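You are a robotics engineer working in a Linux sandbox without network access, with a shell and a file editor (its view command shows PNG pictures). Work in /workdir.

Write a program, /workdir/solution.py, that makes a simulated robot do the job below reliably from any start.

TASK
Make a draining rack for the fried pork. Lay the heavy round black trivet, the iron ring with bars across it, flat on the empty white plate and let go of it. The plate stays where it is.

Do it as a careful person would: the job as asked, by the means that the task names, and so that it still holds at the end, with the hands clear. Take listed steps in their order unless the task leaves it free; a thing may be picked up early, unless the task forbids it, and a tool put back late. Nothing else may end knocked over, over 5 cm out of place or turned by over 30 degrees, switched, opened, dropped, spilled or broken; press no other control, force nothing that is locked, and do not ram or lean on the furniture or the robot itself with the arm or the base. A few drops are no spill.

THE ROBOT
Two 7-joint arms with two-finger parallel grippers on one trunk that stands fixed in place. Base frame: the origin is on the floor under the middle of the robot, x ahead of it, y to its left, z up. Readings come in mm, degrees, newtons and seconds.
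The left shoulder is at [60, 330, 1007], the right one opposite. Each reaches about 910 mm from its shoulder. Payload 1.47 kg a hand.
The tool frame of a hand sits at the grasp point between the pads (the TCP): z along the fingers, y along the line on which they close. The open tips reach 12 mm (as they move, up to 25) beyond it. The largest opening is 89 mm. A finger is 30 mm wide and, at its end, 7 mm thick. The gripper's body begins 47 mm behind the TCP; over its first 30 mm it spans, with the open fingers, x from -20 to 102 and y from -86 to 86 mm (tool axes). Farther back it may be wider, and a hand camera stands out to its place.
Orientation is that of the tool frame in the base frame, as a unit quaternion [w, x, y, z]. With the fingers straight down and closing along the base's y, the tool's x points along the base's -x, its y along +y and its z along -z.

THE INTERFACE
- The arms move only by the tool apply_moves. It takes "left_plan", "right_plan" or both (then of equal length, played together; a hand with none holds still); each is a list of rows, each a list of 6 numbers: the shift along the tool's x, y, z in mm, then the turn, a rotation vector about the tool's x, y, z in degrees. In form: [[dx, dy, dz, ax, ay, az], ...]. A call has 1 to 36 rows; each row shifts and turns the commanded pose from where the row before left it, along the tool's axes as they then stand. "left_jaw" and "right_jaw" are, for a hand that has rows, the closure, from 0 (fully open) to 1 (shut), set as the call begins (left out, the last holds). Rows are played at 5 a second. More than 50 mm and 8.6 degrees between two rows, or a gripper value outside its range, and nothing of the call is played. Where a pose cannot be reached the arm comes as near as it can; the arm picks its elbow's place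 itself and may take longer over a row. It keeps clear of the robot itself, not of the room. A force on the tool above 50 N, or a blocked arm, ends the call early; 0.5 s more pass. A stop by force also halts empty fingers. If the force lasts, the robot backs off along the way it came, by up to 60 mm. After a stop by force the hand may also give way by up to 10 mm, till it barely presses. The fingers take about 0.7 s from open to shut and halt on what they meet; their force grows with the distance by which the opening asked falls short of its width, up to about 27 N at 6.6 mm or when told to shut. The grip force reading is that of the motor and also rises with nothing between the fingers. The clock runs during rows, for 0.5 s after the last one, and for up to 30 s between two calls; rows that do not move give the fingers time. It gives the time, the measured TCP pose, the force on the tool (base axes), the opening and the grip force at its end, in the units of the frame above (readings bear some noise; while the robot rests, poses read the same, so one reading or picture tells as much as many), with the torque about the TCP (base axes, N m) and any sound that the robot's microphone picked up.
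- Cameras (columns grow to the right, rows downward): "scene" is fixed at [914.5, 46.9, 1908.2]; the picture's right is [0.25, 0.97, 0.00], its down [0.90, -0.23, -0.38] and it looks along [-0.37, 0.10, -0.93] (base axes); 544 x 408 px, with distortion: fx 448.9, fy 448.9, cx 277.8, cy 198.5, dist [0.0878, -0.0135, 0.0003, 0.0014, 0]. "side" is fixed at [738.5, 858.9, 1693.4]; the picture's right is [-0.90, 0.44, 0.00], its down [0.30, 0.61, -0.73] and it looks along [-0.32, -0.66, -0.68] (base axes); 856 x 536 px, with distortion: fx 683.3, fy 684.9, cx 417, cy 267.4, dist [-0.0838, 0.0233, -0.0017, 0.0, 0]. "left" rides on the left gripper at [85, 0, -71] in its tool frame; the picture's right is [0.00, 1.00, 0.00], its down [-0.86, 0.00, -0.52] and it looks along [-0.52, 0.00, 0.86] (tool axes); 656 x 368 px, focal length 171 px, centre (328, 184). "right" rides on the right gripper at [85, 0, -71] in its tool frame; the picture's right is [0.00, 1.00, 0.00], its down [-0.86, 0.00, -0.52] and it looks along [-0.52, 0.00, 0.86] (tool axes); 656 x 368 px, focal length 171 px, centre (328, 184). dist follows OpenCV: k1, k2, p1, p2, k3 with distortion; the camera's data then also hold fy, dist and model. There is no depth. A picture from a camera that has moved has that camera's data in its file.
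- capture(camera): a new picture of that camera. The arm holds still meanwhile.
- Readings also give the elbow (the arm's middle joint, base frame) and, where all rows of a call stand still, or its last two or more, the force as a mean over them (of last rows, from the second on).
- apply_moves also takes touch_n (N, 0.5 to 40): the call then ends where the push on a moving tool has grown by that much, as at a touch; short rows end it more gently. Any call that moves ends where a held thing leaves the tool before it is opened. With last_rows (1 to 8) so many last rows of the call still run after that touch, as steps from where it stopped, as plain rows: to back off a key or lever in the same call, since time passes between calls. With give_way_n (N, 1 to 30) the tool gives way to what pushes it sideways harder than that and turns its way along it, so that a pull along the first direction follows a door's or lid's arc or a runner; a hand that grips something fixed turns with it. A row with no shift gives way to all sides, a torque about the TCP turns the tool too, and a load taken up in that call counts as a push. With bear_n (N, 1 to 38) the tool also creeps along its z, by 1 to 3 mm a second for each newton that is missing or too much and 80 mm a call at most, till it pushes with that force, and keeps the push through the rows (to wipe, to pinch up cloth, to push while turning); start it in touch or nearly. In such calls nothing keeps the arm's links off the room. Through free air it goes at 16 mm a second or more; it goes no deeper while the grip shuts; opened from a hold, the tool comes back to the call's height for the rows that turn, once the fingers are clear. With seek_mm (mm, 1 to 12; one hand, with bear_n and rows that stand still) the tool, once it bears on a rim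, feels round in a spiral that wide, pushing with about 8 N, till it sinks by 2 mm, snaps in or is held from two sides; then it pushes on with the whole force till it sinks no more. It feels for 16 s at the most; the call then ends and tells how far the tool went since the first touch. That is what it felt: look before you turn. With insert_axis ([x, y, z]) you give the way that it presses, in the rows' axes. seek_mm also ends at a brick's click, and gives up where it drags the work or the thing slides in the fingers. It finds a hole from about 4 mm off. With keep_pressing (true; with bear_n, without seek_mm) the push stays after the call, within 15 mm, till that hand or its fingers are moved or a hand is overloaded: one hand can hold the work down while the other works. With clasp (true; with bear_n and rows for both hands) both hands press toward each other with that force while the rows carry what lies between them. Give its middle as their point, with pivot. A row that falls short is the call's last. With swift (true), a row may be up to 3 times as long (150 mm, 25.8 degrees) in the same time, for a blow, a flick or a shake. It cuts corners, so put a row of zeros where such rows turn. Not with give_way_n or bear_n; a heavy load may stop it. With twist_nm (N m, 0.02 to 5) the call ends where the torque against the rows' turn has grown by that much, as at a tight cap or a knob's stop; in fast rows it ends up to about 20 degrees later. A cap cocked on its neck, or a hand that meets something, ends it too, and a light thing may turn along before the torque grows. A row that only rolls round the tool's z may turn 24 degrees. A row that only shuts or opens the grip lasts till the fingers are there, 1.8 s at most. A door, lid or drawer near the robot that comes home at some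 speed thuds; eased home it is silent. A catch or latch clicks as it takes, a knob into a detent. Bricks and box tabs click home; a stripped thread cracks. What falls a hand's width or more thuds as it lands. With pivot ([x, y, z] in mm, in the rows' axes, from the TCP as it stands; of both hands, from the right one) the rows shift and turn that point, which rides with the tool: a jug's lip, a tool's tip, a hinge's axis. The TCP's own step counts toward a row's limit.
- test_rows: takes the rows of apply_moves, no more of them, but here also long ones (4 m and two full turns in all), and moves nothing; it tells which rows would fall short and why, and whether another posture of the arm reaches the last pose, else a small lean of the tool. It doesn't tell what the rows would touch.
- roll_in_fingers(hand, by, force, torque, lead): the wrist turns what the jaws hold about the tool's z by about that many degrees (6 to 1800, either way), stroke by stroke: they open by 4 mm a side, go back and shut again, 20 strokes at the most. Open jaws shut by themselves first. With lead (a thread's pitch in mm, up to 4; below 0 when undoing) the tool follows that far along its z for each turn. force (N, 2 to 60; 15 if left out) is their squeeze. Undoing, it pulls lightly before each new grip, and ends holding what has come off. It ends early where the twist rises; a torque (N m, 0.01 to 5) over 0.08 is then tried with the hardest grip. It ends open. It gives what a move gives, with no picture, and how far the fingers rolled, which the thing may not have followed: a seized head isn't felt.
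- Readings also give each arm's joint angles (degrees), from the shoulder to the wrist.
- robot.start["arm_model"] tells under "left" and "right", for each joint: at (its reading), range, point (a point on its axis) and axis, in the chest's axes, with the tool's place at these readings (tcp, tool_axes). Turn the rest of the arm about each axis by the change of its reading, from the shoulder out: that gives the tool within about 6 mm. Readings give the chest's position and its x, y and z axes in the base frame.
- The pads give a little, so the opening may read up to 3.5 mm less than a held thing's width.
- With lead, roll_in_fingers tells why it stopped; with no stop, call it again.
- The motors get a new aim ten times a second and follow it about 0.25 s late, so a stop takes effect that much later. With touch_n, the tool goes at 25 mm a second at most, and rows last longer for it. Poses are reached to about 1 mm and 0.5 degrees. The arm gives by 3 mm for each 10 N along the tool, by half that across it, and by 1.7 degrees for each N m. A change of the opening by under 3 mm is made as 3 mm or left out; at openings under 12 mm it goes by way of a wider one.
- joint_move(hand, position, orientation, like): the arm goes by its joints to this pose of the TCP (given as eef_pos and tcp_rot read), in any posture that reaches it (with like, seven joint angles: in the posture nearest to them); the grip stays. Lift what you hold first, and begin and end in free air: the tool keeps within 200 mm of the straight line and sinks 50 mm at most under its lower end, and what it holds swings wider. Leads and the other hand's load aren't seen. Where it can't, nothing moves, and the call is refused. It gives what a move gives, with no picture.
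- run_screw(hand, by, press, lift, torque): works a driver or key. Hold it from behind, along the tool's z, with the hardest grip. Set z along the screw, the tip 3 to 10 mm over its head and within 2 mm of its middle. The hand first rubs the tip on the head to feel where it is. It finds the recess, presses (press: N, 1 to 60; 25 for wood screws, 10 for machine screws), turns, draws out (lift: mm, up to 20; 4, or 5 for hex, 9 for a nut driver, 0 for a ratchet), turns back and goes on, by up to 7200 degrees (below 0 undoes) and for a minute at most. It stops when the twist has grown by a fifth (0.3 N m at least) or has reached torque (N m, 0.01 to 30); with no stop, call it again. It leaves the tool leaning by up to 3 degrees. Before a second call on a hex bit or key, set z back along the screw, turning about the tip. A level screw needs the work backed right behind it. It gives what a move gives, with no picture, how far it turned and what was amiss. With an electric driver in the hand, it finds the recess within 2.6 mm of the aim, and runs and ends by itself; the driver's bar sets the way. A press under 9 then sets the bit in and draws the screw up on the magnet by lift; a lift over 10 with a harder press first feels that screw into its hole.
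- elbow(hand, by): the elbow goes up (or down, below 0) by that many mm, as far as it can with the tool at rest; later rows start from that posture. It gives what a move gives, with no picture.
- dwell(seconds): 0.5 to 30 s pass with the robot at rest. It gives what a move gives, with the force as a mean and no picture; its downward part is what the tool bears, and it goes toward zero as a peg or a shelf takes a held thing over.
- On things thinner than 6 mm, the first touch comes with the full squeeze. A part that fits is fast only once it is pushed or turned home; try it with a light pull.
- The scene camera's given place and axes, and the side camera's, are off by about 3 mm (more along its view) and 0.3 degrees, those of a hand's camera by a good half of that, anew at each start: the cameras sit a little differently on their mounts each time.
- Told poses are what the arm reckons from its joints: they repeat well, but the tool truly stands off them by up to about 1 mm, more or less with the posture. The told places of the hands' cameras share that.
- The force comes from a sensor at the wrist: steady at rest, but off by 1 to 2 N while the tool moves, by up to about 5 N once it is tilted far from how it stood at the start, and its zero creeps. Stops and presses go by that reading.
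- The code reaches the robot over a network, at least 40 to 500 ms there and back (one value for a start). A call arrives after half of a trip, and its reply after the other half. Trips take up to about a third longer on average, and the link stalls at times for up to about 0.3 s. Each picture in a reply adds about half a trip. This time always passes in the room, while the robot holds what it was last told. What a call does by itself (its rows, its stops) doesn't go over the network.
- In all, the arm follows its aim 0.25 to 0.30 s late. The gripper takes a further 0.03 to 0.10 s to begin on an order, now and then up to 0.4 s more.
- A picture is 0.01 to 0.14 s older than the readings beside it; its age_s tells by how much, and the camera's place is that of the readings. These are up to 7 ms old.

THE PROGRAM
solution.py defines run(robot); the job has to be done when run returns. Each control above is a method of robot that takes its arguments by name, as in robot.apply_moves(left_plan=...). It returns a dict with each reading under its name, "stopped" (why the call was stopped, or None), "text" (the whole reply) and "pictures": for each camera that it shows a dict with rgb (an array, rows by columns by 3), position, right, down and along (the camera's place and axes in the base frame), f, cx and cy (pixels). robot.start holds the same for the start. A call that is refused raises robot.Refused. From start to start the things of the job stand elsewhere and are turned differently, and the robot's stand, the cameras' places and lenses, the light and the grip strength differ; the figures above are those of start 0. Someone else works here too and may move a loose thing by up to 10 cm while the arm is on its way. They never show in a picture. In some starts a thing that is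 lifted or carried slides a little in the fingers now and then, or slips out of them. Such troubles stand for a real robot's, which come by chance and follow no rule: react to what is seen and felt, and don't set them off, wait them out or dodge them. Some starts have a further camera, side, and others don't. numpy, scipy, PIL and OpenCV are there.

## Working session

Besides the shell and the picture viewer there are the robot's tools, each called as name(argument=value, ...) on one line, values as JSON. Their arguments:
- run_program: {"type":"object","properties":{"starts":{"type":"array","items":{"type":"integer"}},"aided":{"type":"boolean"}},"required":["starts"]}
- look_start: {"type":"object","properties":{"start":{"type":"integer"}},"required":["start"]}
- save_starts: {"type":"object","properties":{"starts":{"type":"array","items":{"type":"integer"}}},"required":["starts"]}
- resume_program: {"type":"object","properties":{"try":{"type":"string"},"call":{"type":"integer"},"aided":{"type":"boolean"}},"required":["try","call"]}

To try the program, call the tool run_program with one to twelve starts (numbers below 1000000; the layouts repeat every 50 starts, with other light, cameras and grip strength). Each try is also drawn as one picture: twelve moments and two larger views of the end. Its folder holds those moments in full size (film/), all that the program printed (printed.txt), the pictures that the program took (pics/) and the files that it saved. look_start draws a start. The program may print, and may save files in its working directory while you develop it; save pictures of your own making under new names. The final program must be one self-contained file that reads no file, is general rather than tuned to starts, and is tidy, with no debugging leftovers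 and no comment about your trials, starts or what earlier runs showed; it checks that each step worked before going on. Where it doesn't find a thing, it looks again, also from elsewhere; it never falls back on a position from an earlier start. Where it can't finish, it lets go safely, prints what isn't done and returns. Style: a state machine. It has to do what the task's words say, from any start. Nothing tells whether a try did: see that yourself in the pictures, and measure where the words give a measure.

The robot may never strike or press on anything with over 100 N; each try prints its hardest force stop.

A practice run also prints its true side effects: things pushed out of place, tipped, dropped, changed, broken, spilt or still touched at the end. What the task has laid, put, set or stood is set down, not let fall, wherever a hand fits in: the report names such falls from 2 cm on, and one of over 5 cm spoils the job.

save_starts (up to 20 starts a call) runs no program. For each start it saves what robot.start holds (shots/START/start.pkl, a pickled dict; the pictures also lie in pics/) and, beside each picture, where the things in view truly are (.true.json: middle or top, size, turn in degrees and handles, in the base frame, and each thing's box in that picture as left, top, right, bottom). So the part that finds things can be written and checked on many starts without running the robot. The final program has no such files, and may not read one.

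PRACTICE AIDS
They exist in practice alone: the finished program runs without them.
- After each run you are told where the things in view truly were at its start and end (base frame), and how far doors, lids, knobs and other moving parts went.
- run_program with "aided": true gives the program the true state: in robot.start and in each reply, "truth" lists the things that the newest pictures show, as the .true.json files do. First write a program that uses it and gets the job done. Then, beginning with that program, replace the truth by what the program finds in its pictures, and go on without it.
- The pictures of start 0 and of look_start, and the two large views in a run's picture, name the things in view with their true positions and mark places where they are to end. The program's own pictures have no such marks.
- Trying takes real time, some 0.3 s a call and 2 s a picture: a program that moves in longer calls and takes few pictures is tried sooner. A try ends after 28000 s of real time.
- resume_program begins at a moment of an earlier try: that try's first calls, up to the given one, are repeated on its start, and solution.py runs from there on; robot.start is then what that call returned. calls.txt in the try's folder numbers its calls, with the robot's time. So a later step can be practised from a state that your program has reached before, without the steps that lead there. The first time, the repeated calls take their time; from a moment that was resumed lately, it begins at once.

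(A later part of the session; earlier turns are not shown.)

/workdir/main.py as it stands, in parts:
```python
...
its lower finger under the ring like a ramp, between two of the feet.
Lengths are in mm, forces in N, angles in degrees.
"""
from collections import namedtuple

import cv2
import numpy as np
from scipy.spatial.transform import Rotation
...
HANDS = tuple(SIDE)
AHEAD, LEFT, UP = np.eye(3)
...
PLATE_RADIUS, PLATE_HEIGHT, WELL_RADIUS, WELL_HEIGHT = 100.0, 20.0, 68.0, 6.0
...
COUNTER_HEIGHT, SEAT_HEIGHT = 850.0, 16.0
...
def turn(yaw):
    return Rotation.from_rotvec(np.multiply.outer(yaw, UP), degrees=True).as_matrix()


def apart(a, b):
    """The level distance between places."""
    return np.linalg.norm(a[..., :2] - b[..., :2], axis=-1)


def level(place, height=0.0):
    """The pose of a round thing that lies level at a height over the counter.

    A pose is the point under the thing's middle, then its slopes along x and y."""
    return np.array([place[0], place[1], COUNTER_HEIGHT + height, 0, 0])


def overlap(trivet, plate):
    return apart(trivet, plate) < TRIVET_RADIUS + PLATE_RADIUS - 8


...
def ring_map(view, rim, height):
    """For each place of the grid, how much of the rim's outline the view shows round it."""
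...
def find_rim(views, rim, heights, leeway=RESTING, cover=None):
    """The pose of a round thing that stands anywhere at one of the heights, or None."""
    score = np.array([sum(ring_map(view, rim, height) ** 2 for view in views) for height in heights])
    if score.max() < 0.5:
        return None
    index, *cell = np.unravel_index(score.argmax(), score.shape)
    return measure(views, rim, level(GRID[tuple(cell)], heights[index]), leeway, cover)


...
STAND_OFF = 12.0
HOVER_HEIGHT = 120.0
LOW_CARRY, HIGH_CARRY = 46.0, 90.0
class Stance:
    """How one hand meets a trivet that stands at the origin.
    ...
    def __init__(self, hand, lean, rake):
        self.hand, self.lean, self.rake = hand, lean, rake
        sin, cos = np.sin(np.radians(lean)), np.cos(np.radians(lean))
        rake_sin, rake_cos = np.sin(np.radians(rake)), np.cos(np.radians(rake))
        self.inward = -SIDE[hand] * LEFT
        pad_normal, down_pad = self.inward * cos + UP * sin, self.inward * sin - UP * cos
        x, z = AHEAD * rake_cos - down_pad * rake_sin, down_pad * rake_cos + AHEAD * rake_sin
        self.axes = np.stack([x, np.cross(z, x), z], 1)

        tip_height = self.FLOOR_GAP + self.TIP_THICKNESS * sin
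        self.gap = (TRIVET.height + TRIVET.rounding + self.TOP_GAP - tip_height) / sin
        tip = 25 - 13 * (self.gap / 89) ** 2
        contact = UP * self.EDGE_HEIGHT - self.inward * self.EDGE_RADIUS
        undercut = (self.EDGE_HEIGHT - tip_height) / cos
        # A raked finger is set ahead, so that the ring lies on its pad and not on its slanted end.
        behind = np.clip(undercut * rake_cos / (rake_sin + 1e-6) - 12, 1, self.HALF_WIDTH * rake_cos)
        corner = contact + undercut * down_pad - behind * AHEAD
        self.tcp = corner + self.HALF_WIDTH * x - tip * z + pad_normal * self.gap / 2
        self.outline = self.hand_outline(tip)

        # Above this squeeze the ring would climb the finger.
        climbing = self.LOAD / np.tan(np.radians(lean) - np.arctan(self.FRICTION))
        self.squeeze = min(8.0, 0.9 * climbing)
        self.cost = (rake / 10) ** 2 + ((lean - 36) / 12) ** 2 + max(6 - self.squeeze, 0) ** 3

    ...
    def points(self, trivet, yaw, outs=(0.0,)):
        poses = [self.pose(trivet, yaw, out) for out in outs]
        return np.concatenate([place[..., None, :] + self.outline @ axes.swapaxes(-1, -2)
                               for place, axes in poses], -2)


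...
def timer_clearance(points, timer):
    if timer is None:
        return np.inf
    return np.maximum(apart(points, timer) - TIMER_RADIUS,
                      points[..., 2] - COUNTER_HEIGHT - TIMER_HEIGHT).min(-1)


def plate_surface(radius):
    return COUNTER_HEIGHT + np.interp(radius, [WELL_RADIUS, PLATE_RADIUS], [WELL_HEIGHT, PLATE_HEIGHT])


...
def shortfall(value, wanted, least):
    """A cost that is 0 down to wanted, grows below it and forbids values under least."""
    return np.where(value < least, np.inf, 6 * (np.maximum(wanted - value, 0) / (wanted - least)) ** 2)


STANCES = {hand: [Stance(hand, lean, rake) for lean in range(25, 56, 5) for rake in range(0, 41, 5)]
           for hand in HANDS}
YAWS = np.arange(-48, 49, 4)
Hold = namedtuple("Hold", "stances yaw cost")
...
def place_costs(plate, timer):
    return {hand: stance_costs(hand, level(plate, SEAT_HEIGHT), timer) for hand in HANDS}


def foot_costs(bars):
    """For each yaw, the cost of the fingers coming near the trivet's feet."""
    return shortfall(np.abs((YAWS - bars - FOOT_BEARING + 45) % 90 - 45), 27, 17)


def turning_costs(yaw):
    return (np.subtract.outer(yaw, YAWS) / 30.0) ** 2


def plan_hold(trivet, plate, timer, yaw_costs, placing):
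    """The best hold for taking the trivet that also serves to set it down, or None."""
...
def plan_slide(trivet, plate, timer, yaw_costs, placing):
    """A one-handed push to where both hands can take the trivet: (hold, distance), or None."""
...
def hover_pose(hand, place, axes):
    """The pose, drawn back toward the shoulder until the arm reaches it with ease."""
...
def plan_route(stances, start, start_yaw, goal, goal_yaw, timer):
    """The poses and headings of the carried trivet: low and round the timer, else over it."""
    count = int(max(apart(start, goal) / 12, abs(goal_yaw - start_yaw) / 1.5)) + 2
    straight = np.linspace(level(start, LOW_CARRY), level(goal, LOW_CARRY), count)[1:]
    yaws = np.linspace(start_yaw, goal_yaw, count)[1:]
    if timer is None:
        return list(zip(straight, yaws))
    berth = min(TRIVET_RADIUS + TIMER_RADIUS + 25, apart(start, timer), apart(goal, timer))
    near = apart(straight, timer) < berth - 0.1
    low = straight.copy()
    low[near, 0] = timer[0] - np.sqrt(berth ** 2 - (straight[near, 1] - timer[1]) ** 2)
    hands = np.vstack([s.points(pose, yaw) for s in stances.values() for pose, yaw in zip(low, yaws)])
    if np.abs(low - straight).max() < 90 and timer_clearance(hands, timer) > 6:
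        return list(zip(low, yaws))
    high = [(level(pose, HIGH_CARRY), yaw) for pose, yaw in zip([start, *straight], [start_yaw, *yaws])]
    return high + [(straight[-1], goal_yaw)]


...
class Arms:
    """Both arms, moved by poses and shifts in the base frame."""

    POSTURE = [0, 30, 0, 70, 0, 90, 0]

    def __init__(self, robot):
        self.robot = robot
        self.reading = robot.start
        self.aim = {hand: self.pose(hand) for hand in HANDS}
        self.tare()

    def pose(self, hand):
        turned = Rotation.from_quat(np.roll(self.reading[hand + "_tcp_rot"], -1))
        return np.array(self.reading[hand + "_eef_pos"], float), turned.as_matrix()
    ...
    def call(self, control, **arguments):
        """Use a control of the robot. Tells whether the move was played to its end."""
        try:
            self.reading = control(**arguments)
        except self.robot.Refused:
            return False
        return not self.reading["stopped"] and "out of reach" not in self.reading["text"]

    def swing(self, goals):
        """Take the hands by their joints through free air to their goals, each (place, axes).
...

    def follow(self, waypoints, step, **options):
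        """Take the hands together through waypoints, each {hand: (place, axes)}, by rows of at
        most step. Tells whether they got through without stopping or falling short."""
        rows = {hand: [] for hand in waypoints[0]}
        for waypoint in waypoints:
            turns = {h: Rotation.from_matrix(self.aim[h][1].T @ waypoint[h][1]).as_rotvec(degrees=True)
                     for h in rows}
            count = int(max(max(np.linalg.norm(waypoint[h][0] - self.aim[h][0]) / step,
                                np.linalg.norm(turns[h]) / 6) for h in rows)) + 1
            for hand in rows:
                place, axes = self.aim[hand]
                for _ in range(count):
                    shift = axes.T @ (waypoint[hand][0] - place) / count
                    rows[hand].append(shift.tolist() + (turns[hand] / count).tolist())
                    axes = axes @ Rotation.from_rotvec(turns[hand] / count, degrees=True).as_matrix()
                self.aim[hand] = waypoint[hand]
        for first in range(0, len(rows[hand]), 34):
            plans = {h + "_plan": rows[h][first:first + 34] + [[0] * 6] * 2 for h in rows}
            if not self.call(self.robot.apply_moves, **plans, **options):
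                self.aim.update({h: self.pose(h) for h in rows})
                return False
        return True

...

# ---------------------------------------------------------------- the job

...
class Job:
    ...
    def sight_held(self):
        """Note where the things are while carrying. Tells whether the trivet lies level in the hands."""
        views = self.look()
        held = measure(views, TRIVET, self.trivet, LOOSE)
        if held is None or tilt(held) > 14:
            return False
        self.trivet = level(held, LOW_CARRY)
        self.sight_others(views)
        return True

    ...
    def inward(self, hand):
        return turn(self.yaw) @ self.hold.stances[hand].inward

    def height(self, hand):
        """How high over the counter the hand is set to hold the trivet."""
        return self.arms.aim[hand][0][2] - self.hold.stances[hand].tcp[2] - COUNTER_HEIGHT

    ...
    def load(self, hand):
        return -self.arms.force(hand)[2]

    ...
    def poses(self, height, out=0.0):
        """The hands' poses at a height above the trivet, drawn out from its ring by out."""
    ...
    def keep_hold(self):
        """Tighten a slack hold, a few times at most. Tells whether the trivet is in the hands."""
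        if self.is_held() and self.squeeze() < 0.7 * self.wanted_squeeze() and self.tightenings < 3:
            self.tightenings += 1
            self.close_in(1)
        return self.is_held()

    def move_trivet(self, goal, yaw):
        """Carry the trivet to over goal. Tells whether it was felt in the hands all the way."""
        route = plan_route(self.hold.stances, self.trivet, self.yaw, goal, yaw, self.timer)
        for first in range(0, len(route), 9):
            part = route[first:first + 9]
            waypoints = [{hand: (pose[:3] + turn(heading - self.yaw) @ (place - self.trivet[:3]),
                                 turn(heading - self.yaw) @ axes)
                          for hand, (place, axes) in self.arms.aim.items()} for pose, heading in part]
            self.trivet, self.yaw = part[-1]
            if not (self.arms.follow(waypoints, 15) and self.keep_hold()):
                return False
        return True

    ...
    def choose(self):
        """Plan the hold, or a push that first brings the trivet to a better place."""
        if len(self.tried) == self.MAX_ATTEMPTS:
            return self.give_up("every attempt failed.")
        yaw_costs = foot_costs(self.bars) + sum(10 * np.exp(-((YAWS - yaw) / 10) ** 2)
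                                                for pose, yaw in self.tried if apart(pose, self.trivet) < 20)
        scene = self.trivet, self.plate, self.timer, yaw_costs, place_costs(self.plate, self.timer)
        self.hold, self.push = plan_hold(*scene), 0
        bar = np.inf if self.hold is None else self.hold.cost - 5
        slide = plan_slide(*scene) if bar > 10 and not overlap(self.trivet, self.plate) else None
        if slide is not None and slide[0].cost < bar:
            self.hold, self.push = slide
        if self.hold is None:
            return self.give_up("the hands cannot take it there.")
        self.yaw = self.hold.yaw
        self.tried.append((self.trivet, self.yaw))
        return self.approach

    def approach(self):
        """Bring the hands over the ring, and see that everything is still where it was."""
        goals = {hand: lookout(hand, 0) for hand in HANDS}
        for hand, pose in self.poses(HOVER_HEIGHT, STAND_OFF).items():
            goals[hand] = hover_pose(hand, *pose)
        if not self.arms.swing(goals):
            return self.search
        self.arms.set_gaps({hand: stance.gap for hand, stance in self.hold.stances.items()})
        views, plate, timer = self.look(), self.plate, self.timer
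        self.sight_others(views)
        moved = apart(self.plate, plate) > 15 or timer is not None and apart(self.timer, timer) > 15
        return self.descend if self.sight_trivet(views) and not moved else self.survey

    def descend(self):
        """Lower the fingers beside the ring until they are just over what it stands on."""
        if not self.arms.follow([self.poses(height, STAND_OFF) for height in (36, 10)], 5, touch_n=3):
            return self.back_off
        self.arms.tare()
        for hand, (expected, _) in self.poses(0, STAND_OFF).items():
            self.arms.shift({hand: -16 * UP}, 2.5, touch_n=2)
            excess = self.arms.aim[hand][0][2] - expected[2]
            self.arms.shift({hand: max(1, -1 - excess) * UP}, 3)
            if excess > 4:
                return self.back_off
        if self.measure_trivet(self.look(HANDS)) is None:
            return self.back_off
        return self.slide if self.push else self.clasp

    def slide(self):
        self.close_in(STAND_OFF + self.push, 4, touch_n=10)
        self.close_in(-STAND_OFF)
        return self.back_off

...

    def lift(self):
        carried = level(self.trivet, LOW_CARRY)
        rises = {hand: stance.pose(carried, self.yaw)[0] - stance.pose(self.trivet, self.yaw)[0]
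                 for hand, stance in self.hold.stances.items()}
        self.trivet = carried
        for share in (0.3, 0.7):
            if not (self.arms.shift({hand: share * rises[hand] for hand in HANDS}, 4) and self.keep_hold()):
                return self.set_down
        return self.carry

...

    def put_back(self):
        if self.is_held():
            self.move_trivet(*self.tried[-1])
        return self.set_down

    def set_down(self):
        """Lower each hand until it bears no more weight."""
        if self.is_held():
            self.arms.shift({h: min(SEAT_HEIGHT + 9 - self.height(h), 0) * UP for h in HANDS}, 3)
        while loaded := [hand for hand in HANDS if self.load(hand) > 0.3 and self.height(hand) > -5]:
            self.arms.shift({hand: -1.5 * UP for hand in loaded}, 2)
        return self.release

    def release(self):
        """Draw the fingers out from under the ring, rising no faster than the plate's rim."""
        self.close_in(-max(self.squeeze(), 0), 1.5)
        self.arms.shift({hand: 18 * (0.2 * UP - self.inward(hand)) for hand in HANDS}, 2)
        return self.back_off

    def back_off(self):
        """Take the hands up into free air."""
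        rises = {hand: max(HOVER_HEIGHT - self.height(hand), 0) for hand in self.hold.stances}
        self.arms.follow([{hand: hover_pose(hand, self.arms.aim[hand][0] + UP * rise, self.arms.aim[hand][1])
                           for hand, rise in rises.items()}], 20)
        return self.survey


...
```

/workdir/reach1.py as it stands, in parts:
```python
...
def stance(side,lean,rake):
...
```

run_program(starts=[178,179,177,160,151,154,152,171], aided=true)

```text
start 178: the program ran to its end; ended at 109 s after 87 calls; force stops 0; side effects: none; picture: runs/024_start178/film.png
truly, at the start (base frame, mm): trivet middle [610.0, 222.0, 859.0], turned -65.0 degrees; side plate middle [686.0, -148.0, 860.0], turned -114.0 degrees
truly, at the end (base frame, mm): trivet middle [686.0, -148.0, 875.0], turned -64.0 degrees; side plate middle [686.0, -149.0, 860.0], turned -114.0 degrees; induction plate heat dial middle [854.0, -270.0, 887.0], turned to 210.0 degrees (shut 210.0, open 0.0); pork belly slice middle [862.0, -479.0, 854.0]; small steel tray middle [895.0, -485.0, 861.0], turned -90.0 degrees; pork belly slice middle [889.0, -493.0, 859.0]; induction plate middle [1030.0, -190.0, 882.0], turned -90.0 degrees; pork belly slice middle [895.0, -492.0, 854.0]; frying pan middle [1050.0, -272.0, 954.0], turned -90.0 degrees; pork belly slice middle [928.0, -482.0, 854.0]; dial middle [750.0, 300.0, 898.0], turned to 0.0 degrees (shut 0.0, open 355.0); kitchen timer middle [750.0, 300.0, 867.0], turned -90.0 degrees; wooden spatula middle [1005.0, -475.0, 856.0], turned -88.0 degrees
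truly, parts that move: dial turns from 0 (shut) to 355 (open) degrees: 0 at the start, 0 to 0 on the way, 0 at the end; induction plate heat dial turns from 210 (shut) to 0 (open) degrees: 210 at the start, 210 to 210 on the way, 210 at the end
MODE drop1
survey (609 221 850 t0) (686 -145 850 t0) b115.0; choose [(35, 0), (35, 0)] 4 c0 push0; ap; de; cl; li; carry sq-0.0 L0.4/0.5 TRUEt[611, 222, 903] t0 y-64.0; se; re; ba; survey (722 -46 853 t6) (688 -148 850 t0) b114.0; choose [(35, 0), (35, 10)] 20 c5 push0; ap; de; cl; li; carry sq7.4 L2.9/2.6 TRUEt[685, -149, 907] t5 y-65.0; se; re; ba; survey (687 -146 866 t0) (688 -146 850 t0) b116.0 t109

start 179: the program ran to its end; ended at 123 s after 99 calls; force stops 0; side effects: none; picture: runs/024_start179/film.png
truly, at the start (base frame, mm): trivet middle [657.0, 236.0, 859.0], turned 131.0 degrees; side plate middle [695.0, -59.0, 860.0], turned 42.0 degrees
truly, at the end (base frame, mm): trivet middle [693.0, -58.0, 875.0], turned 125.0 degrees; side plate middle [693.0, -59.0, 860.0], turned 42.0 degrees; induction plate heat dial middle [904.0, -270.0, 887.0], turned to 210.0 degrees (shut 210.0, open 0.0); dial middle [800.0, 300.0, 898.0], turned to 0.0 degrees (shut 0.0, open 355.0); kitchen timer middle [800.0, 300.0, 867.0], turned -90.0 degrees; induction plate middle [1080.0, -190.0, 882.0], turned -90.0 degrees; frying pan middle [1100.0, -272.0, 954.0], turned -90.0 degrees; pork belly slice middle [912.0, -479.0, 854.0]; butt end of the stout knotweed shoot middle [1069.0, 225.0, 878.0], turned 96.0 degrees; knotweed stub middle [1010.0, 327.0, 872.0], turned 98.0 degrees
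truly, parts that move: dial turns from 0 (shut) to 355 (open) degrees: 0 at the start, 0 to 0 on the way, 0 at the end; induction plate heat dial turns from 210 (shut) to 0 (open) degrees: 210 at the start, 210 to 210 on the way, 210 at the end
MODE drop2
survey (655 233 850 t0) (692 -59 850 t0) b131.0; choose [(35, 0), (35, 0)] 0 c0 push0; ap; de; ba; survey (702 163 850 t0) (694 -57 850 t0) b133.0; choose [(35, 5), (25, 20)] 20 c6 push0; ap; de; cl; li; carry sq0.0 L0.3/0.2 TRUEt[703, 161, 903] t0 y132.0; se; re; ba; survey (688 30 853 t7) (695 -59 850 t0) b123.0; choose [(35, 0), (35, 0)] -8 c10 push0; ap; de; cl; li; carry sq8.8 L2.7/3.1 TRUEt[697, -53, 909] t1 y125.0; se; re; ba; survey (693 -57 863 t3) (693 -58 850 t0) b126.0 t123

start 177: the program ran to its end; ended at 94 s after 69 calls; force stops 0; side effects: none; picture: runs/024_start177/film.png
truly, at the start (base frame, mm): trivet middle [704.0, 172.0, 859.0], turned 154.0 degrees; side plate middle [771.0, -320.0, 860.0], turned 122.0 degrees
truly, at the end (base frame, mm): trivet middle [770.0, -317.0, 875.0], turned 168.0 degrees; side plate middle [771.0, -320.0, 860.0], turned 122.0 degrees; induction plate heat dial middle [954.0, -320.0, 887.0], turned to 210.0 degrees (shut 210.0, open 0.0); pork belly slice middle [962.0, -529.0, 854.0]; small steel tray middle [995.0, -535.0, 861.0], turned -90.0 degrees; pork belly slice middle [989.0, -543.0, 859.0]; pork belly slice middle [995.0, -542.0, 854.0]; pork belly slice middle [1028.0, -532.0, 854.0]; wooden spatula middle [1105.0, -525.0, 856.0], turned -88.0 degrees; frying pan middle [1150.0, -322.0, 954.0], turned -90.0 degrees; induction plate middle [1130.0, -240.0, 882.0], turned -90.0 degrees
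truly, parts that move: dial turns from 0 (shut) to 355 (open) degrees: 0 at the start, 0 to 0 on the way, 0 at the end; left pan cupboard door turns from 0 (shut) to 108 (open) degrees: 0 at the start, 0 to 0 on the way, 0 at the end; induction plate heat dial turns from 210 (shut) to 0 (open) degrees: 210 at the start, 210 to 210 on the way, 210 at the end
MODE slide
survey (705 171 850 t0) (773 -320 850 t0) b154.0; choose [(35, 0)] 12 c20 push35; ap; de; ba; survey (757 126 850 t0) (770 -321 850 t0) b163.0; choose [(50, 10), (25, 35)] 28 c21 push0; ap; de; cl; li; carry sq4.1 L2.6/2.7 TRUEt[770, -319, 905] t1 y167.0; se; re; ba; survey (770 -318 866 t1) (771 -320 850 t0) b168.0 t93

start 160: the program ran to its end; ended at 92 s after 69 calls; force stops 0; side effects: none; picture: runs/024_start160/film.png
truly, at the start (base frame, mm): trivet middle [755.0, 109.0, 859.0], turned 87.0 degrees; side plate middle [717.0, -266.0, 860.0], turned -169.0 degrees
truly, at the end (base frame, mm): trivet middle [716.0, -267.0, 875.0], turned 99.0 degrees; side plate middle [716.0, -265.0, 860.0], turned -168.0 degrees; induction plate heat dial middle [904.0, -320.0, 887.0], turned to 210.0 degrees (shut 210.0, open 0.0); pork belly slice middle [912.0, -529.0, 854.0]; small steel tray middle [945.0, -535.0, 861.0], turned -90.0 degrees; pork belly slice middle [939.0, -543.0, 859.0]; pork belly slice middle [945.0, -542.0, 854.0]; pork belly slice middle [978.0, -532.0, 854.0]; frying pan middle [1100.0, -322.0, 954.0], turned -90.0 degrees; induction plate middle [1080.0, -240.0, 882.0], turned -90.0 degrees; wooden spatula middle [1055.0, -525.0, 856.0], turned -88.0 degrees; dial middle [800.0, 250.0, 898.0], turned to 0.0 degrees (shut 0.0, open 355.0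)
truly, parts that move: dial turns from 0 (shut) to 355 (open) degrees: 0 at the start, 0 to 0 on the way, 0 at the end; induction plate heat dial turns from 210 (shut) to 0 (open) degrees: 210 at the start, 210 to 210 on the way, 210 at the end
MODE slide2
survey (755 111 850 t0) (717 -264 850 t0) b86.0; choose [(25, 10)] 12 c16 push70; ap; de; slide ; ba; survey (776 38 850 t0) (716 -267 850 t0) b92.0; choose [(35, 15), (40, 10)] 4 c6 push0; ap; de; cl; li; carry sq7.2 L3.1/2.5 TRUEt[716, -268, 904] t2 y98.0; se; re; ba; survey (716 -270 865 t1) (716 -267 850 t0) b99.0 t92

start 151: the program ran to its end; ended at 139 s after 107 calls; force stops 0; side effects: none; picture: runs/024_start151/film.png
truly, at the start (base frame, mm): trivet middle [650.0, 194.0, 859.0], turned -105.0 degrees; side plate middle [673.0, -116.0, 860.0], turned -73.0 degrees
truly, at the end (base frame, mm): trivet middle [672.0, -116.0, 875.0], turned -90.0 degrees; side plate middle [672.0, -116.0, 860.0], turned -73.0 degrees; induction plate heat dial middle [904.0, -320.0, 887.0], turned to 210.0 degrees (shut 210.0, open 0.0); dial middle [800.0, 250.0, 898.0], turned to 0.0 degrees (shut 0.0, open 355.0); kitchen timer middle [800.0, 250.0, 867.0], turned -90.0 degrees
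truly, parts that move: dial turns from 0 (shut) to 355 (open) degrees: 0 at the start, 0 to 0 on the way, 0 at the end; induction plate heat dial turns from 210 (shut) to 0 (open) degrees: 210 at the start, 210 to 210 on the way, 210 at the end
MODE back
survey (648 195 850 t0) (670 -115 850 t0) b75.0; choose [(35, 5), (35, 0)] -16 c1 push0; ap; de; cl; li; carry sq8.0 L2.2/2.7 TRUEt[674, -119, 903] t5 y-105.0; put_back ; se; re; ba; survey (648 193 850 t0) (673 -115 850 t0) b75.0; choose [(25, 10), (35, 0)] -36 c3 push0; ap; de; cl; li; carry sq6.3 L2.4/2.8 TRUEt[674, -120, 904] t1 y-89.0; se; re; ba; survey (671 -116 867 t1) (672 -116 850 t0) b90.0 t138

start 154: the program ran to its end; ended at 118 s after 88 calls; force stops 0; side effects: none; picture: runs/024_start154/film.png
truly, at the start (base frame, mm): trivet middle [657.0, 367.0, 859.0], turned -124.0 degrees; side plate middle [684.0, -283.0, 860.0], turned 27.0 degrees
truly, at the end (base frame, mm): trivet middle [684.0, -284.0, 875.0], turned -88.0 degrees; side plate middle [684.0, -283.0, 860.0], turned 28.0 degrees; induction plate heat dial middle [904.0, -270.0, 887.0], turned to 210.0 degrees (shut 210.0, open 0.0); pork belly slice middle [912.0, -479.0, 854.0]; pork belly slice middle [939.0, -493.0, 859.0]; small steel tray middle [945.0, -485.0, 861.0], turned -90.0 degrees; pork belly slice middle [945.0, -492.0, 854.0]; pork belly slice middle [978.0, -482.0, 854.0]; wooden spatula middle [1055.0, -475.0, 856.0], turned -88.0 degrees; induction plate middle [1080.0, -190.0, 882.0], turned -90.0 degrees; frying pan middle [1100.0, -272.0, 954.0], turned -90.0 degrees
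truly, parts that move: dial turns from 0 (shut) to 355 (open) degrees: 0 at the start, 0 to 0 on the way, 0 at the end; induction plate heat dial turns from 210 (shut) to 0 (open) degrees: 210 at the start, 210 to 210 on the way, 210 at the end
MODE high
survey (659 368 850 t0) (684 -282 850 t0) b56.0; choose [(30, 20), (40, 0)] -36 c7 push0; ap; de; ba; survey (688 414 850 t0) (683 -285 850 t0) b58.0; choose [(25, 15)] -24 c10 push35; ap; de; slide ; ba; survey (673 379 850 t0) (684 -283 850 t0) b58.0; choose [(30, 15), (45, 5)] -28 c15 push0; ap; de; cl; li; carry sq5.0 L3.1/2.4 TRUEt[687, -288, 904] t2 y-89.0; se; re; ba; survey (682 -284 864 t1) (682 -283 850 t0) b92.0 t117

start 152: the program ran to its end; ended at 64 s after 46 calls; force stops 0; side effects: none; picture: runs/024_start152/film.png
truly, at the start (base frame, mm): trivet middle [721.0, 46.0, 859.0], turned 75.0 degrees; side plate middle [705.0, -292.0, 860.0], turned 176.0 degrees
truly, at the end (base frame, mm): trivet middle [705.0, -290.0, 875.0], turned 79.0 degrees; side plate middle [705.0, -292.0, 860.0], turned 177.0 degrees; induction plate heat dial middle [903.0, -370.0, 887.0], turned to 210.0 degrees (shut 210.0, open 0.0); pork belly slice middle [912.0, -579.0, 854.0]; small steel tray middle [945.0, -585.0, 861.0], turned -90.0 degrees; pork belly slice middle [939.0, -593.0, 859.0]; pork belly slice middle [945.0, -592.0, 854.0]; pork belly slice middle [978.0, -582.0, 854.0]; induction plate middle [1080.0, -290.0, 882.0], turned -90.0 degrees; frying pan middle [1100.0, -372.0, 954.0], turned -90.0 degrees; wooden spatula middle [1055.0, -575.0, 856.0], turned -88.0 degrees; dial middle [800.0, 200.0, 898.0], turned to 0.0 degrees (shut 0.0, open 355.0)
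truly, parts that move: dial turns from 0 (shut) to 355 (open) degrees: 0 at the start, 0 to 0 on the way, 0 at the end; induction plate heat dial turns from 210 (shut) to 0 (open) degrees: 210 at the start, 210 to 210 on the way, 210 at the end
MODE noside
survey (723 45 850 t0) (705 -293 850 t0) b74.0; choose [(35, 5), (30, 20)] 28 c7 push0; ap; de; cl; li; carry sq8.7 L2.9/2.2 TRUEt[701, -295, 902] t2 y77.0; se; re; ba; survey (705 -286 866 t4) (705 -291 850 t0) b78.0 t64

start 171: the program ran to its end; ended at 91 s after 70 calls; force stops 0; side effects: none; picture: runs/024_start171/film.png
truly, at the start (base frame, mm): trivet middle [660.0, -41.0, 859.0], turned 147.0 degrees; side plate middle [656.0, -290.0, 860.0], turned -175.0 degrees; dial middle [800.0, 200.0, 898.0], turned to 0.0 degrees (shut 0.0, open 355.0)
truly, at the end (base frame, mm): trivet middle [655.0, -288.0, 875.0], turned 151.0 degrees; side plate middle [655.0, -290.0, 860.0], turned -174.0 degrees; induction plate heat dial middle [903.0, -370.0, 887.0], turned to 210.0 degrees (shut 210.0, open 0.0); pork belly slice middle [912.0, -579.0, 854.0]; small steel tray middle [945.0, -585.0, 861.0], turned -90.0 degrees; pork belly slice middle [939.0, -593.0, 859.0]; pork belly slice middle [945.0, -592.0, 854.0]; pork belly slice middle [978.0, -582.0, 854.0]; induction plate middle [1080.0, -290.0, 882.0], turned -90.0 degrees; frying pan middle [1100.0, -372.0, 954.0], turned -90.0 degrees; dial middle [800.0, 200.0, 898.0], turned to 0.0 degrees (shut 0.0, open 355.0); kitchen timer middle [800.0, 200.0, 867.0], turned -90.0 degrees
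truly, parts that move: dial turns from 0 (shut) to 355 (open) degrees: 0 at the start, 0 to 0 on the way, 0 at the end; induction plate heat dial turns from 210 (shut) to 0 (open) degrees: 210 at the start, 210 to 210 on the way, 210 at the end
MODE search
survey - - bNone; search ; survey - - bNone; search ; survey - - bNone; search ; survey (659 -39 850 t0) (655 -288 850 t0) b147.0; choose [(35, 0), (35, 5)] 16 c0 push0; ap; de; ba; survey (735 -63 850 t0) (655 -288 850 t0) b150.0; choose [(35, 0), (35, 10)] 16 c2 push0; ap; de; cl; li; carry sq9.7 L3.3/2.5 TRUEt[653, -292, 903] t2 y150.0; se; re; ba; survey (655 -287 865 t1) (655 -288 850 t0) b152.0 t91
```

```bash
cd /workdir && cat > t_mc.py <<'E'
import pickle,sys,numpy as np, main as m
from multiprocessing import Pool
np.set_printoptions(suppress=True,precision=0)
L=pickle.load(open('lay.pkl','rb'))
def decide(A,B,T,bars):
    sc=A,B,T,m.foot_costs(bars),m.place_costs(B,T)
    h=m.plan_hold(*sc); bar=np.inf if h is None else h.cost-5
    sl=m.plan_slide(*sc) if bar>10 else None
    if sl is not None and sl[0].cost<bar: return 'slide',sl[0].cost
    return ('none',np.inf) if h is None else ('hold',h.cost)
def work(k):
    rng=np.random.default_rng(k); s=k%40; A,B,T,_=L[s]
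    while True:
        a=rng.uniform(0,2*np.pi); d=rng.uniform(40,100); C=A+d*np.array([np.cos(a),np.sin(a),0,0,0])
        if m.apart(C,B)>195 and m.apart(C,T)>125 and C[0]>T[0]-160 and C[0]<T[0]+15: break
    bars=rng.uniform(0,180)
    return (s,C[:2],B[:2],T[:2],int(bars),*decide(C,B,T,bars))
R=Pool(2).map(work,range(int(sys.argv[1])))
import collections; print(collections.Counter(r[5] for r in R)); print(np.percentile([r[6] for r in R if r[5]=='hold'],[50,90,99]))
for r in R:
    if r[5]=='none' or r[6]>28: print(*r)
E
time python3 t_mc.py 400
```

```text
Counter({'hold': 378, 'slide': 21, 'none': 1})
[ 2.  9. 21.]
4 [713. 404.] [ 684. -283.] [794. 297.] 61 hold 28.342079389212806
12 [711. 422.] [753. -94.] [797. 300.] 53 none inf
real	0m38.430s
user	1m16.011s
sys	0m0.061s
```

```bash
cd /workdir && cp main.py main_v3.py && python3 - <<'E'
s=open('main.py').read()
def rep(a,b):
    global s
    assert s.count(a)==1,(s.count(a),a)
    s=s.replace(a,b)

rep('''Lengths are in mm, forces in N, angles in degrees.
"""''','''Lengths are in mm, forces in N, angles in degrees.

The states, in their usual order:
    survey > choose > approach > descend > clasp > lift > carry > set_down > release > back_off
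Every way out leads back to survey, which ends the job once it sees the trivet lying in the plate.
"""''')
rep('''    score = np.array([sum(ring_map(view, rim, height) ** 2 for view in views) for height in heights])
''','''    score = np.array([sum(ring_map(view, rim, z) ** 2 for view in views) for z in heights])
''')
rep('''        behind = np.clip(undercut * rake_cos / (rake_sin + 1e-6) - 12, 1, self.HALF_WIDTH * rake_cos)
''','''        slanted_end = undercut * rake_cos / (rake_sin + 1e-6)
        behind = np.clip(slanted_end - 12, 1, self.HALF_WIDTH * rake_cos)
''')
rep('''    return COUNTER_HEIGHT + np.interp(radius, [WELL_RADIUS, PLATE_RADIUS], [WELL_HEIGHT, PLATE_HEIGHT])
''','''    profile = [WELL_RADIUS, PLATE_RADIUS], [WELL_HEIGHT, PLATE_HEIGHT]
    return COUNTER_HEIGHT + np.interp(radius, *profile)
''')
rep('''    return np.where(value < least, np.inf, 6 * (np.maximum(wanted - value, 0) / (wanted - least)) ** 2)
''','''    share = np.maximum(wanted - value, 0) / (wanted - least)
    return np.where(value < least, np.inf, 6 * share ** 2)
''')
rep('''STANCES = {hand: [Stance(hand, lean, rake) for lean in range(25, 56, 5) for rake in range(0, 41, 5)]
           for hand in HANDS}
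''','''STANCES = {hand: [Stance(hand, lean, rake) for lean in range(25, 56, 5) for rake in range(0, 41, 5)]
           for hand in HANDS}
''')
rep('''    hands = np.vstack([s.points(pose, yaw) for s in stances.values() for pose, yaw in zip(low, yaws)])
    if np.abs(low - straight).max() < 90 and timer_clearance(hands, timer) > 6:
        return list(zip(low, yaws))
    high = [(level(pose, HIGH_CARRY), yaw) for pose, yaw in zip([start, *straight], [start_yaw, *yaws])]
    return high + [(straight[-1], goal_yaw)]
''','''    route = list(zip(low, yaws))
    hands = np.vstack([stance.points(*stop) for stance in stances.values() for stop in route])
    if np.abs(low - straight).max() < 90 and timer_clearance(hands, timer) > 6:
        return route
    route = [(start, start_yaw), *zip(straight, yaws)]
    return [(level(pose, HIGH_CARRY), yaw) for pose, yaw in route] + route[-1:]
''')
a=s.index('    def follow(self'); b=s.index('# ---------------------------------------------------------------- the job')
s=s[:a]+'''    def rows_to(self, waypoint, step):
        """Equally many rows for each hand, of at most step, from its aim to the waypoint."""
        ways = {}
        for hand, (place, axes) in waypoint.items():
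            from_place, from_axes = self.aim[hand]
            ways[hand] = ((place - from_place) @ from_axes,
                          Rotation.from_matrix(from_axes.T @ axes).as_rotvec(degrees=True))
        count = 1 + int(max(max(np.linalg.norm(shift) / step, np.linalg.norm(spin) / 6)
                            for shift, spin in ways.values()))
        rows = {}
        for hand, (shift, spin) in ways.items():
            turned = Rotation.from_rotvec(np.outer(np.arange(count) / count, spin), degrees=True)
            shifts = turned.apply(shift / count, inverse=True)
            rows[hand] = np.hstack([shifts, np.tile(spin / count, (count, 1))]).tolist()
        return rows

    def follow(self, waypoints, step, **options):
        """Take the hands together through waypoints, each {hand: (place, axes)}, by rows of at
        most step. Tells whether they got through without stopping or falling short."""
        rows = {hand: [] for hand in waypoints[0]}
        for waypoint in waypoints:
            for hand, more in self.rows_to(waypoint, step).items():
                rows[hand] += more
            self.aim.update(waypoint)
        for first in range(0, max(map(len, rows.values())), 34):
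            plans = {hand + "_plan": rows[hand][first:first + 34] + self.REST for hand in rows}
            if not self.call(self.robot.apply_moves, **plans, **options):
                self.aim.update({hand: self.pose(hand) for hand in rows})
                return False
        return True

    def shift(self, shifts, step, **options):
        goals = {hand: (self.aim[hand][0] + shifts[hand], self.aim[hand][1]) for hand in shifts}
        return self.follow([goals], step, **options)

    def set_gaps(self, gaps):
        """Open the jaws to the gaps. Tells whether they got there."""
        jaws = {hand + "_jaw": float(np.clip(1 - (gaps[hand] + 0.5) / 88.8, 0, 1)) for hand in gaps}
        for _ in range(3):
            self.shift({hand: np.zeros(3) for hand in gaps}, 1, **jaws)
            if all(abs(self.reading[hand + "_finger_gap"] - gaps[hand]) < 4 for hand in gaps):
                return True
        return False


'''+s[b:]
rep('''    POSTURE = [0, 30, 0, 70, 0, 90, 0]
''','''    POSTURE = [0, 30, 0, 70, 0, 90, 0]
    REST = [[0] * 6] * 2
''')
rep('''        """Note where the things are while carrying. Tells whether the trivet lies level in the hands."""''',
    '''        """Note where the things are. Tells whether the trivet lies level in the hands."""''')
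rep('''        yaw_costs = foot_costs(self.bars) + sum(10 * np.exp(-((YAWS - yaw) / 10) ** 2)
                                                for pose, yaw in self.tried if apart(pose, self.trivet) < 20)
''','''        failed = [yaw for pose, yaw in self.tried if apart(pose, self.trivet) < 20]
        yaw_costs = foot_costs(self.bars) + sum(10 * np.exp(-((YAWS - y) / 10) ** 2) for y in failed)
''')
rep('''        bar = np.inf if self.hold is None else self.hold.cost - 5
        slide = plan_slide(*scene) if bar > 10 and not overlap(self.trivet, self.plate) else None
        if slide is not None and slide[0].cost < bar:
            self.hold, self.push = slide
''','''        cost = np.inf if self.hold is None else self.hold.cost
        if cost > 15 and not overlap(self.trivet, self.plate):
            slide = plan_slide(*scene)
            if slide is not None and slide[0].cost < cost - 5:
                self.hold, self.push = slide
''')
rep('''        if not self.arms.swing(goals):
            return self.search
        self.arms.set_gaps({hand: stance.gap for hand, stance in self.hold.stances.items()})
''','''        gaps = {hand: stance.gap for hand, stance in self.hold.stances.items()}
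        if not (self.arms.swing(goals) and self.arms.set_gaps(gaps)):
            return self.search
''')
rep('''        if not self.arms.follow([self.poses(height, STAND_OFF) for height in (36, 10)], 5, touch_n=3):
''','''        way_down = [self.poses(height, STAND_OFF) for height in (36, 10)]
        if not self.arms.follow(way_down, 5, touch_n=3):
''')
rep('''    def slide(self):
''','''    def slide(self):
        """Push the trivet along the counter with one hand."""
''')
rep('''    def lift(self):
        carried''','''    def lift(self):
        """Raise the trivet, level, and feel that the hands bear it."""
        carried''')
rep('''            if not (self.arms.shift({hand: share * rises[hand] for hand in HANDS}, 4) and self.keep_hold()):
''','''            shifts = {hand: share * rises[hand] for hand in HANDS}
            if not (self.arms.shift(shifts, 4) and self.keep_hold()):
''')
rep('''    def put_back(self):
''','''    def put_back(self):
        """Return the trivet to where it was taken, for a new hold."""
''')
rep('''        while loaded := [hand for hand in HANDS if self.load(hand) > 0.3 and self.height(hand) > -5]:
            self.arms.shift({hand: -1.5 * UP for hand in loaded}, 2)
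''','''        for _ in range(70):
            loaded = [hand for hand in HANDS if self.load(hand) > 0.3 and self.height(hand) > -5]
            if not loaded:
                break
            self.arms.shift({hand: -1.5 * UP for hand in loaded}, 2)
''')
rep('''        self.arms.shift({hand: 18 * (0.2 * UP - self.inward(hand)) for hand in HANDS}, 2)
        return self.back_off
''','''        for distance in (18, 6, 6):
            self.arms.shift({hand: distance * (0.2 * UP - self.inward(hand)) for hand in HANDS}, 2)
            if max(map(self.load, HANDS)) < 1.5:
                break
        return self.back_off
''')
rep('''        rises = {hand: max(HOVER_HEIGHT - self.height(hand), 0) for hand in self.hold.stances}
        self.arms.follow([{hand: hover_pose(hand, self.arms.aim[hand][0] + UP * rise, self.arms.aim[hand][1])
                           for hand, rise in rises.items()}], 20)
''','''        goals = {}
        for hand in self.hold.stances:
            place, axes = self.arms.aim[hand]
            rise = max(HOVER_HEIGHT - self.height(hand), 0)
            goals[hand] = hover_pose(hand, place + UP * rise, axes)
        self.arms.follow([goals], 20)
''')
open('main.py','w').write(s)
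E
awk 'length>100{print FILENAME": "FNR": "length": "$0}' main.py; python3 -m pyflakes main.py 2>&1 | head
python3 - <<'E'
# rows_to must reproduce the old row maths
import sys; sys.path.insert(0,'/workdir')
import numpy as np, main as N, main_v3 as O
from scipy.spatial.transform import Rotation as R
class Rob:
    Refused=Exception
    def __init__(s):
        s.start={h+k:v for h in N.HANDS for k,v in(('_eef_pos',[300,100,1000]),('_tcp_rot',[0.1,0.2,0.9,0.3]),('_wrist_force',[0,0,0]))}; s.c=[]
    def apply_moves(s,**k): s.c.append(k); return dict(s.start,stopped=None,text='')
rng=np.random.default_rng(0); out=[]
W=[{h:(rng.normal(size=3)*80+[300,100,1000],R.random(random_state=i*2+j).as_matrix()) for j,h in enumerate(N.HANDS)} for i in range(3)]
W.append(W[-1])
for M in(N,O):
    r=Rob(); M.Arms(r).follow(W,15); out.append(np.concatenate([np.array(c[h+'_plan']) for c in r.c for h in N.HANDS]))
print(out[0].shape,np.abs(out[0]-out[1]).max())
E
```

```text
main.py: 679: 102:                           for hand, (place, axes) in self.arms.aim.items()} for pose, heading in part]
main.py: 713: 101:         yaw_costs = foot_costs(self.bars) + sum(10 * np.exp(-((YAWS - y) / 10) ** 2) for y in failed)
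python3.13: No module named pyflakes
(178, 6) 1.5987211554602254e-14
```

```bash
cd /workdir && python3 - <<'E'
s=open('main.py').read()
def rep(a,b):
    global s
    assert s.count(a)==1,(s.count(a),a)
    s=s.replace(a,b)
rep('''            waypoints = [{hand: (pose[:3] + turn(heading - self.yaw) @ (place - self.trivet[:3]),
                                 turn(heading - self.yaw) @ axes)
                          for hand, (place, axes) in self.arms.aim.items()} for pose, heading in part]
''','''            waypoints = [self.carrying_poses(*stop) for stop in part]
''')
rep('''    def move_trivet(self, goal, yaw):''','''    def carrying_poses(self, trivet, yaw):
        """The hands' poses that bring the held trivet to another pose and heading."""
        turned = turn(yaw - self.yaw)
        return {hand: (trivet[:3] + turned @ (place - self.trivet[:3]), turned @ axes)
                for hand, (place, axes) in self.arms.aim.items()}

    def move_trivet(self, goal, yaw):''')
rep('''        failed = [yaw for pose, yaw in self.tried if apart(pose, self.trivet) < 20]
        yaw_costs = foot_costs(self.bars) + sum(10 * np.exp(-((YAWS - y) / 10) ** 2) for y in failed)
''','''        failed = [yaw for pose, yaw in self.tried if apart(pose, self.trivet) < 20]
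        yaw_costs = foot_costs(self.bars) + retry_costs(failed)
''')
rep('''def turning_costs(yaw):
''','''def retry_costs(failed):
    """For each yaw, the cost of lying near the headings that have already failed."""
    return sum(10 * np.exp(-((YAWS - yaw) / 10) ** 2) for yaw in failed)


def turning_costs(yaw):
    """For each yaw, the cost of turning the trivet to it from the given heading."""
''')
open('main.py','w').write(s)
E
awk 'length>100' main.py; cp main.py solution.py; python3 -c "import solution"; grep -c truth solution.py; wc -l solution.py
```

```text
0
847 solution.py
```

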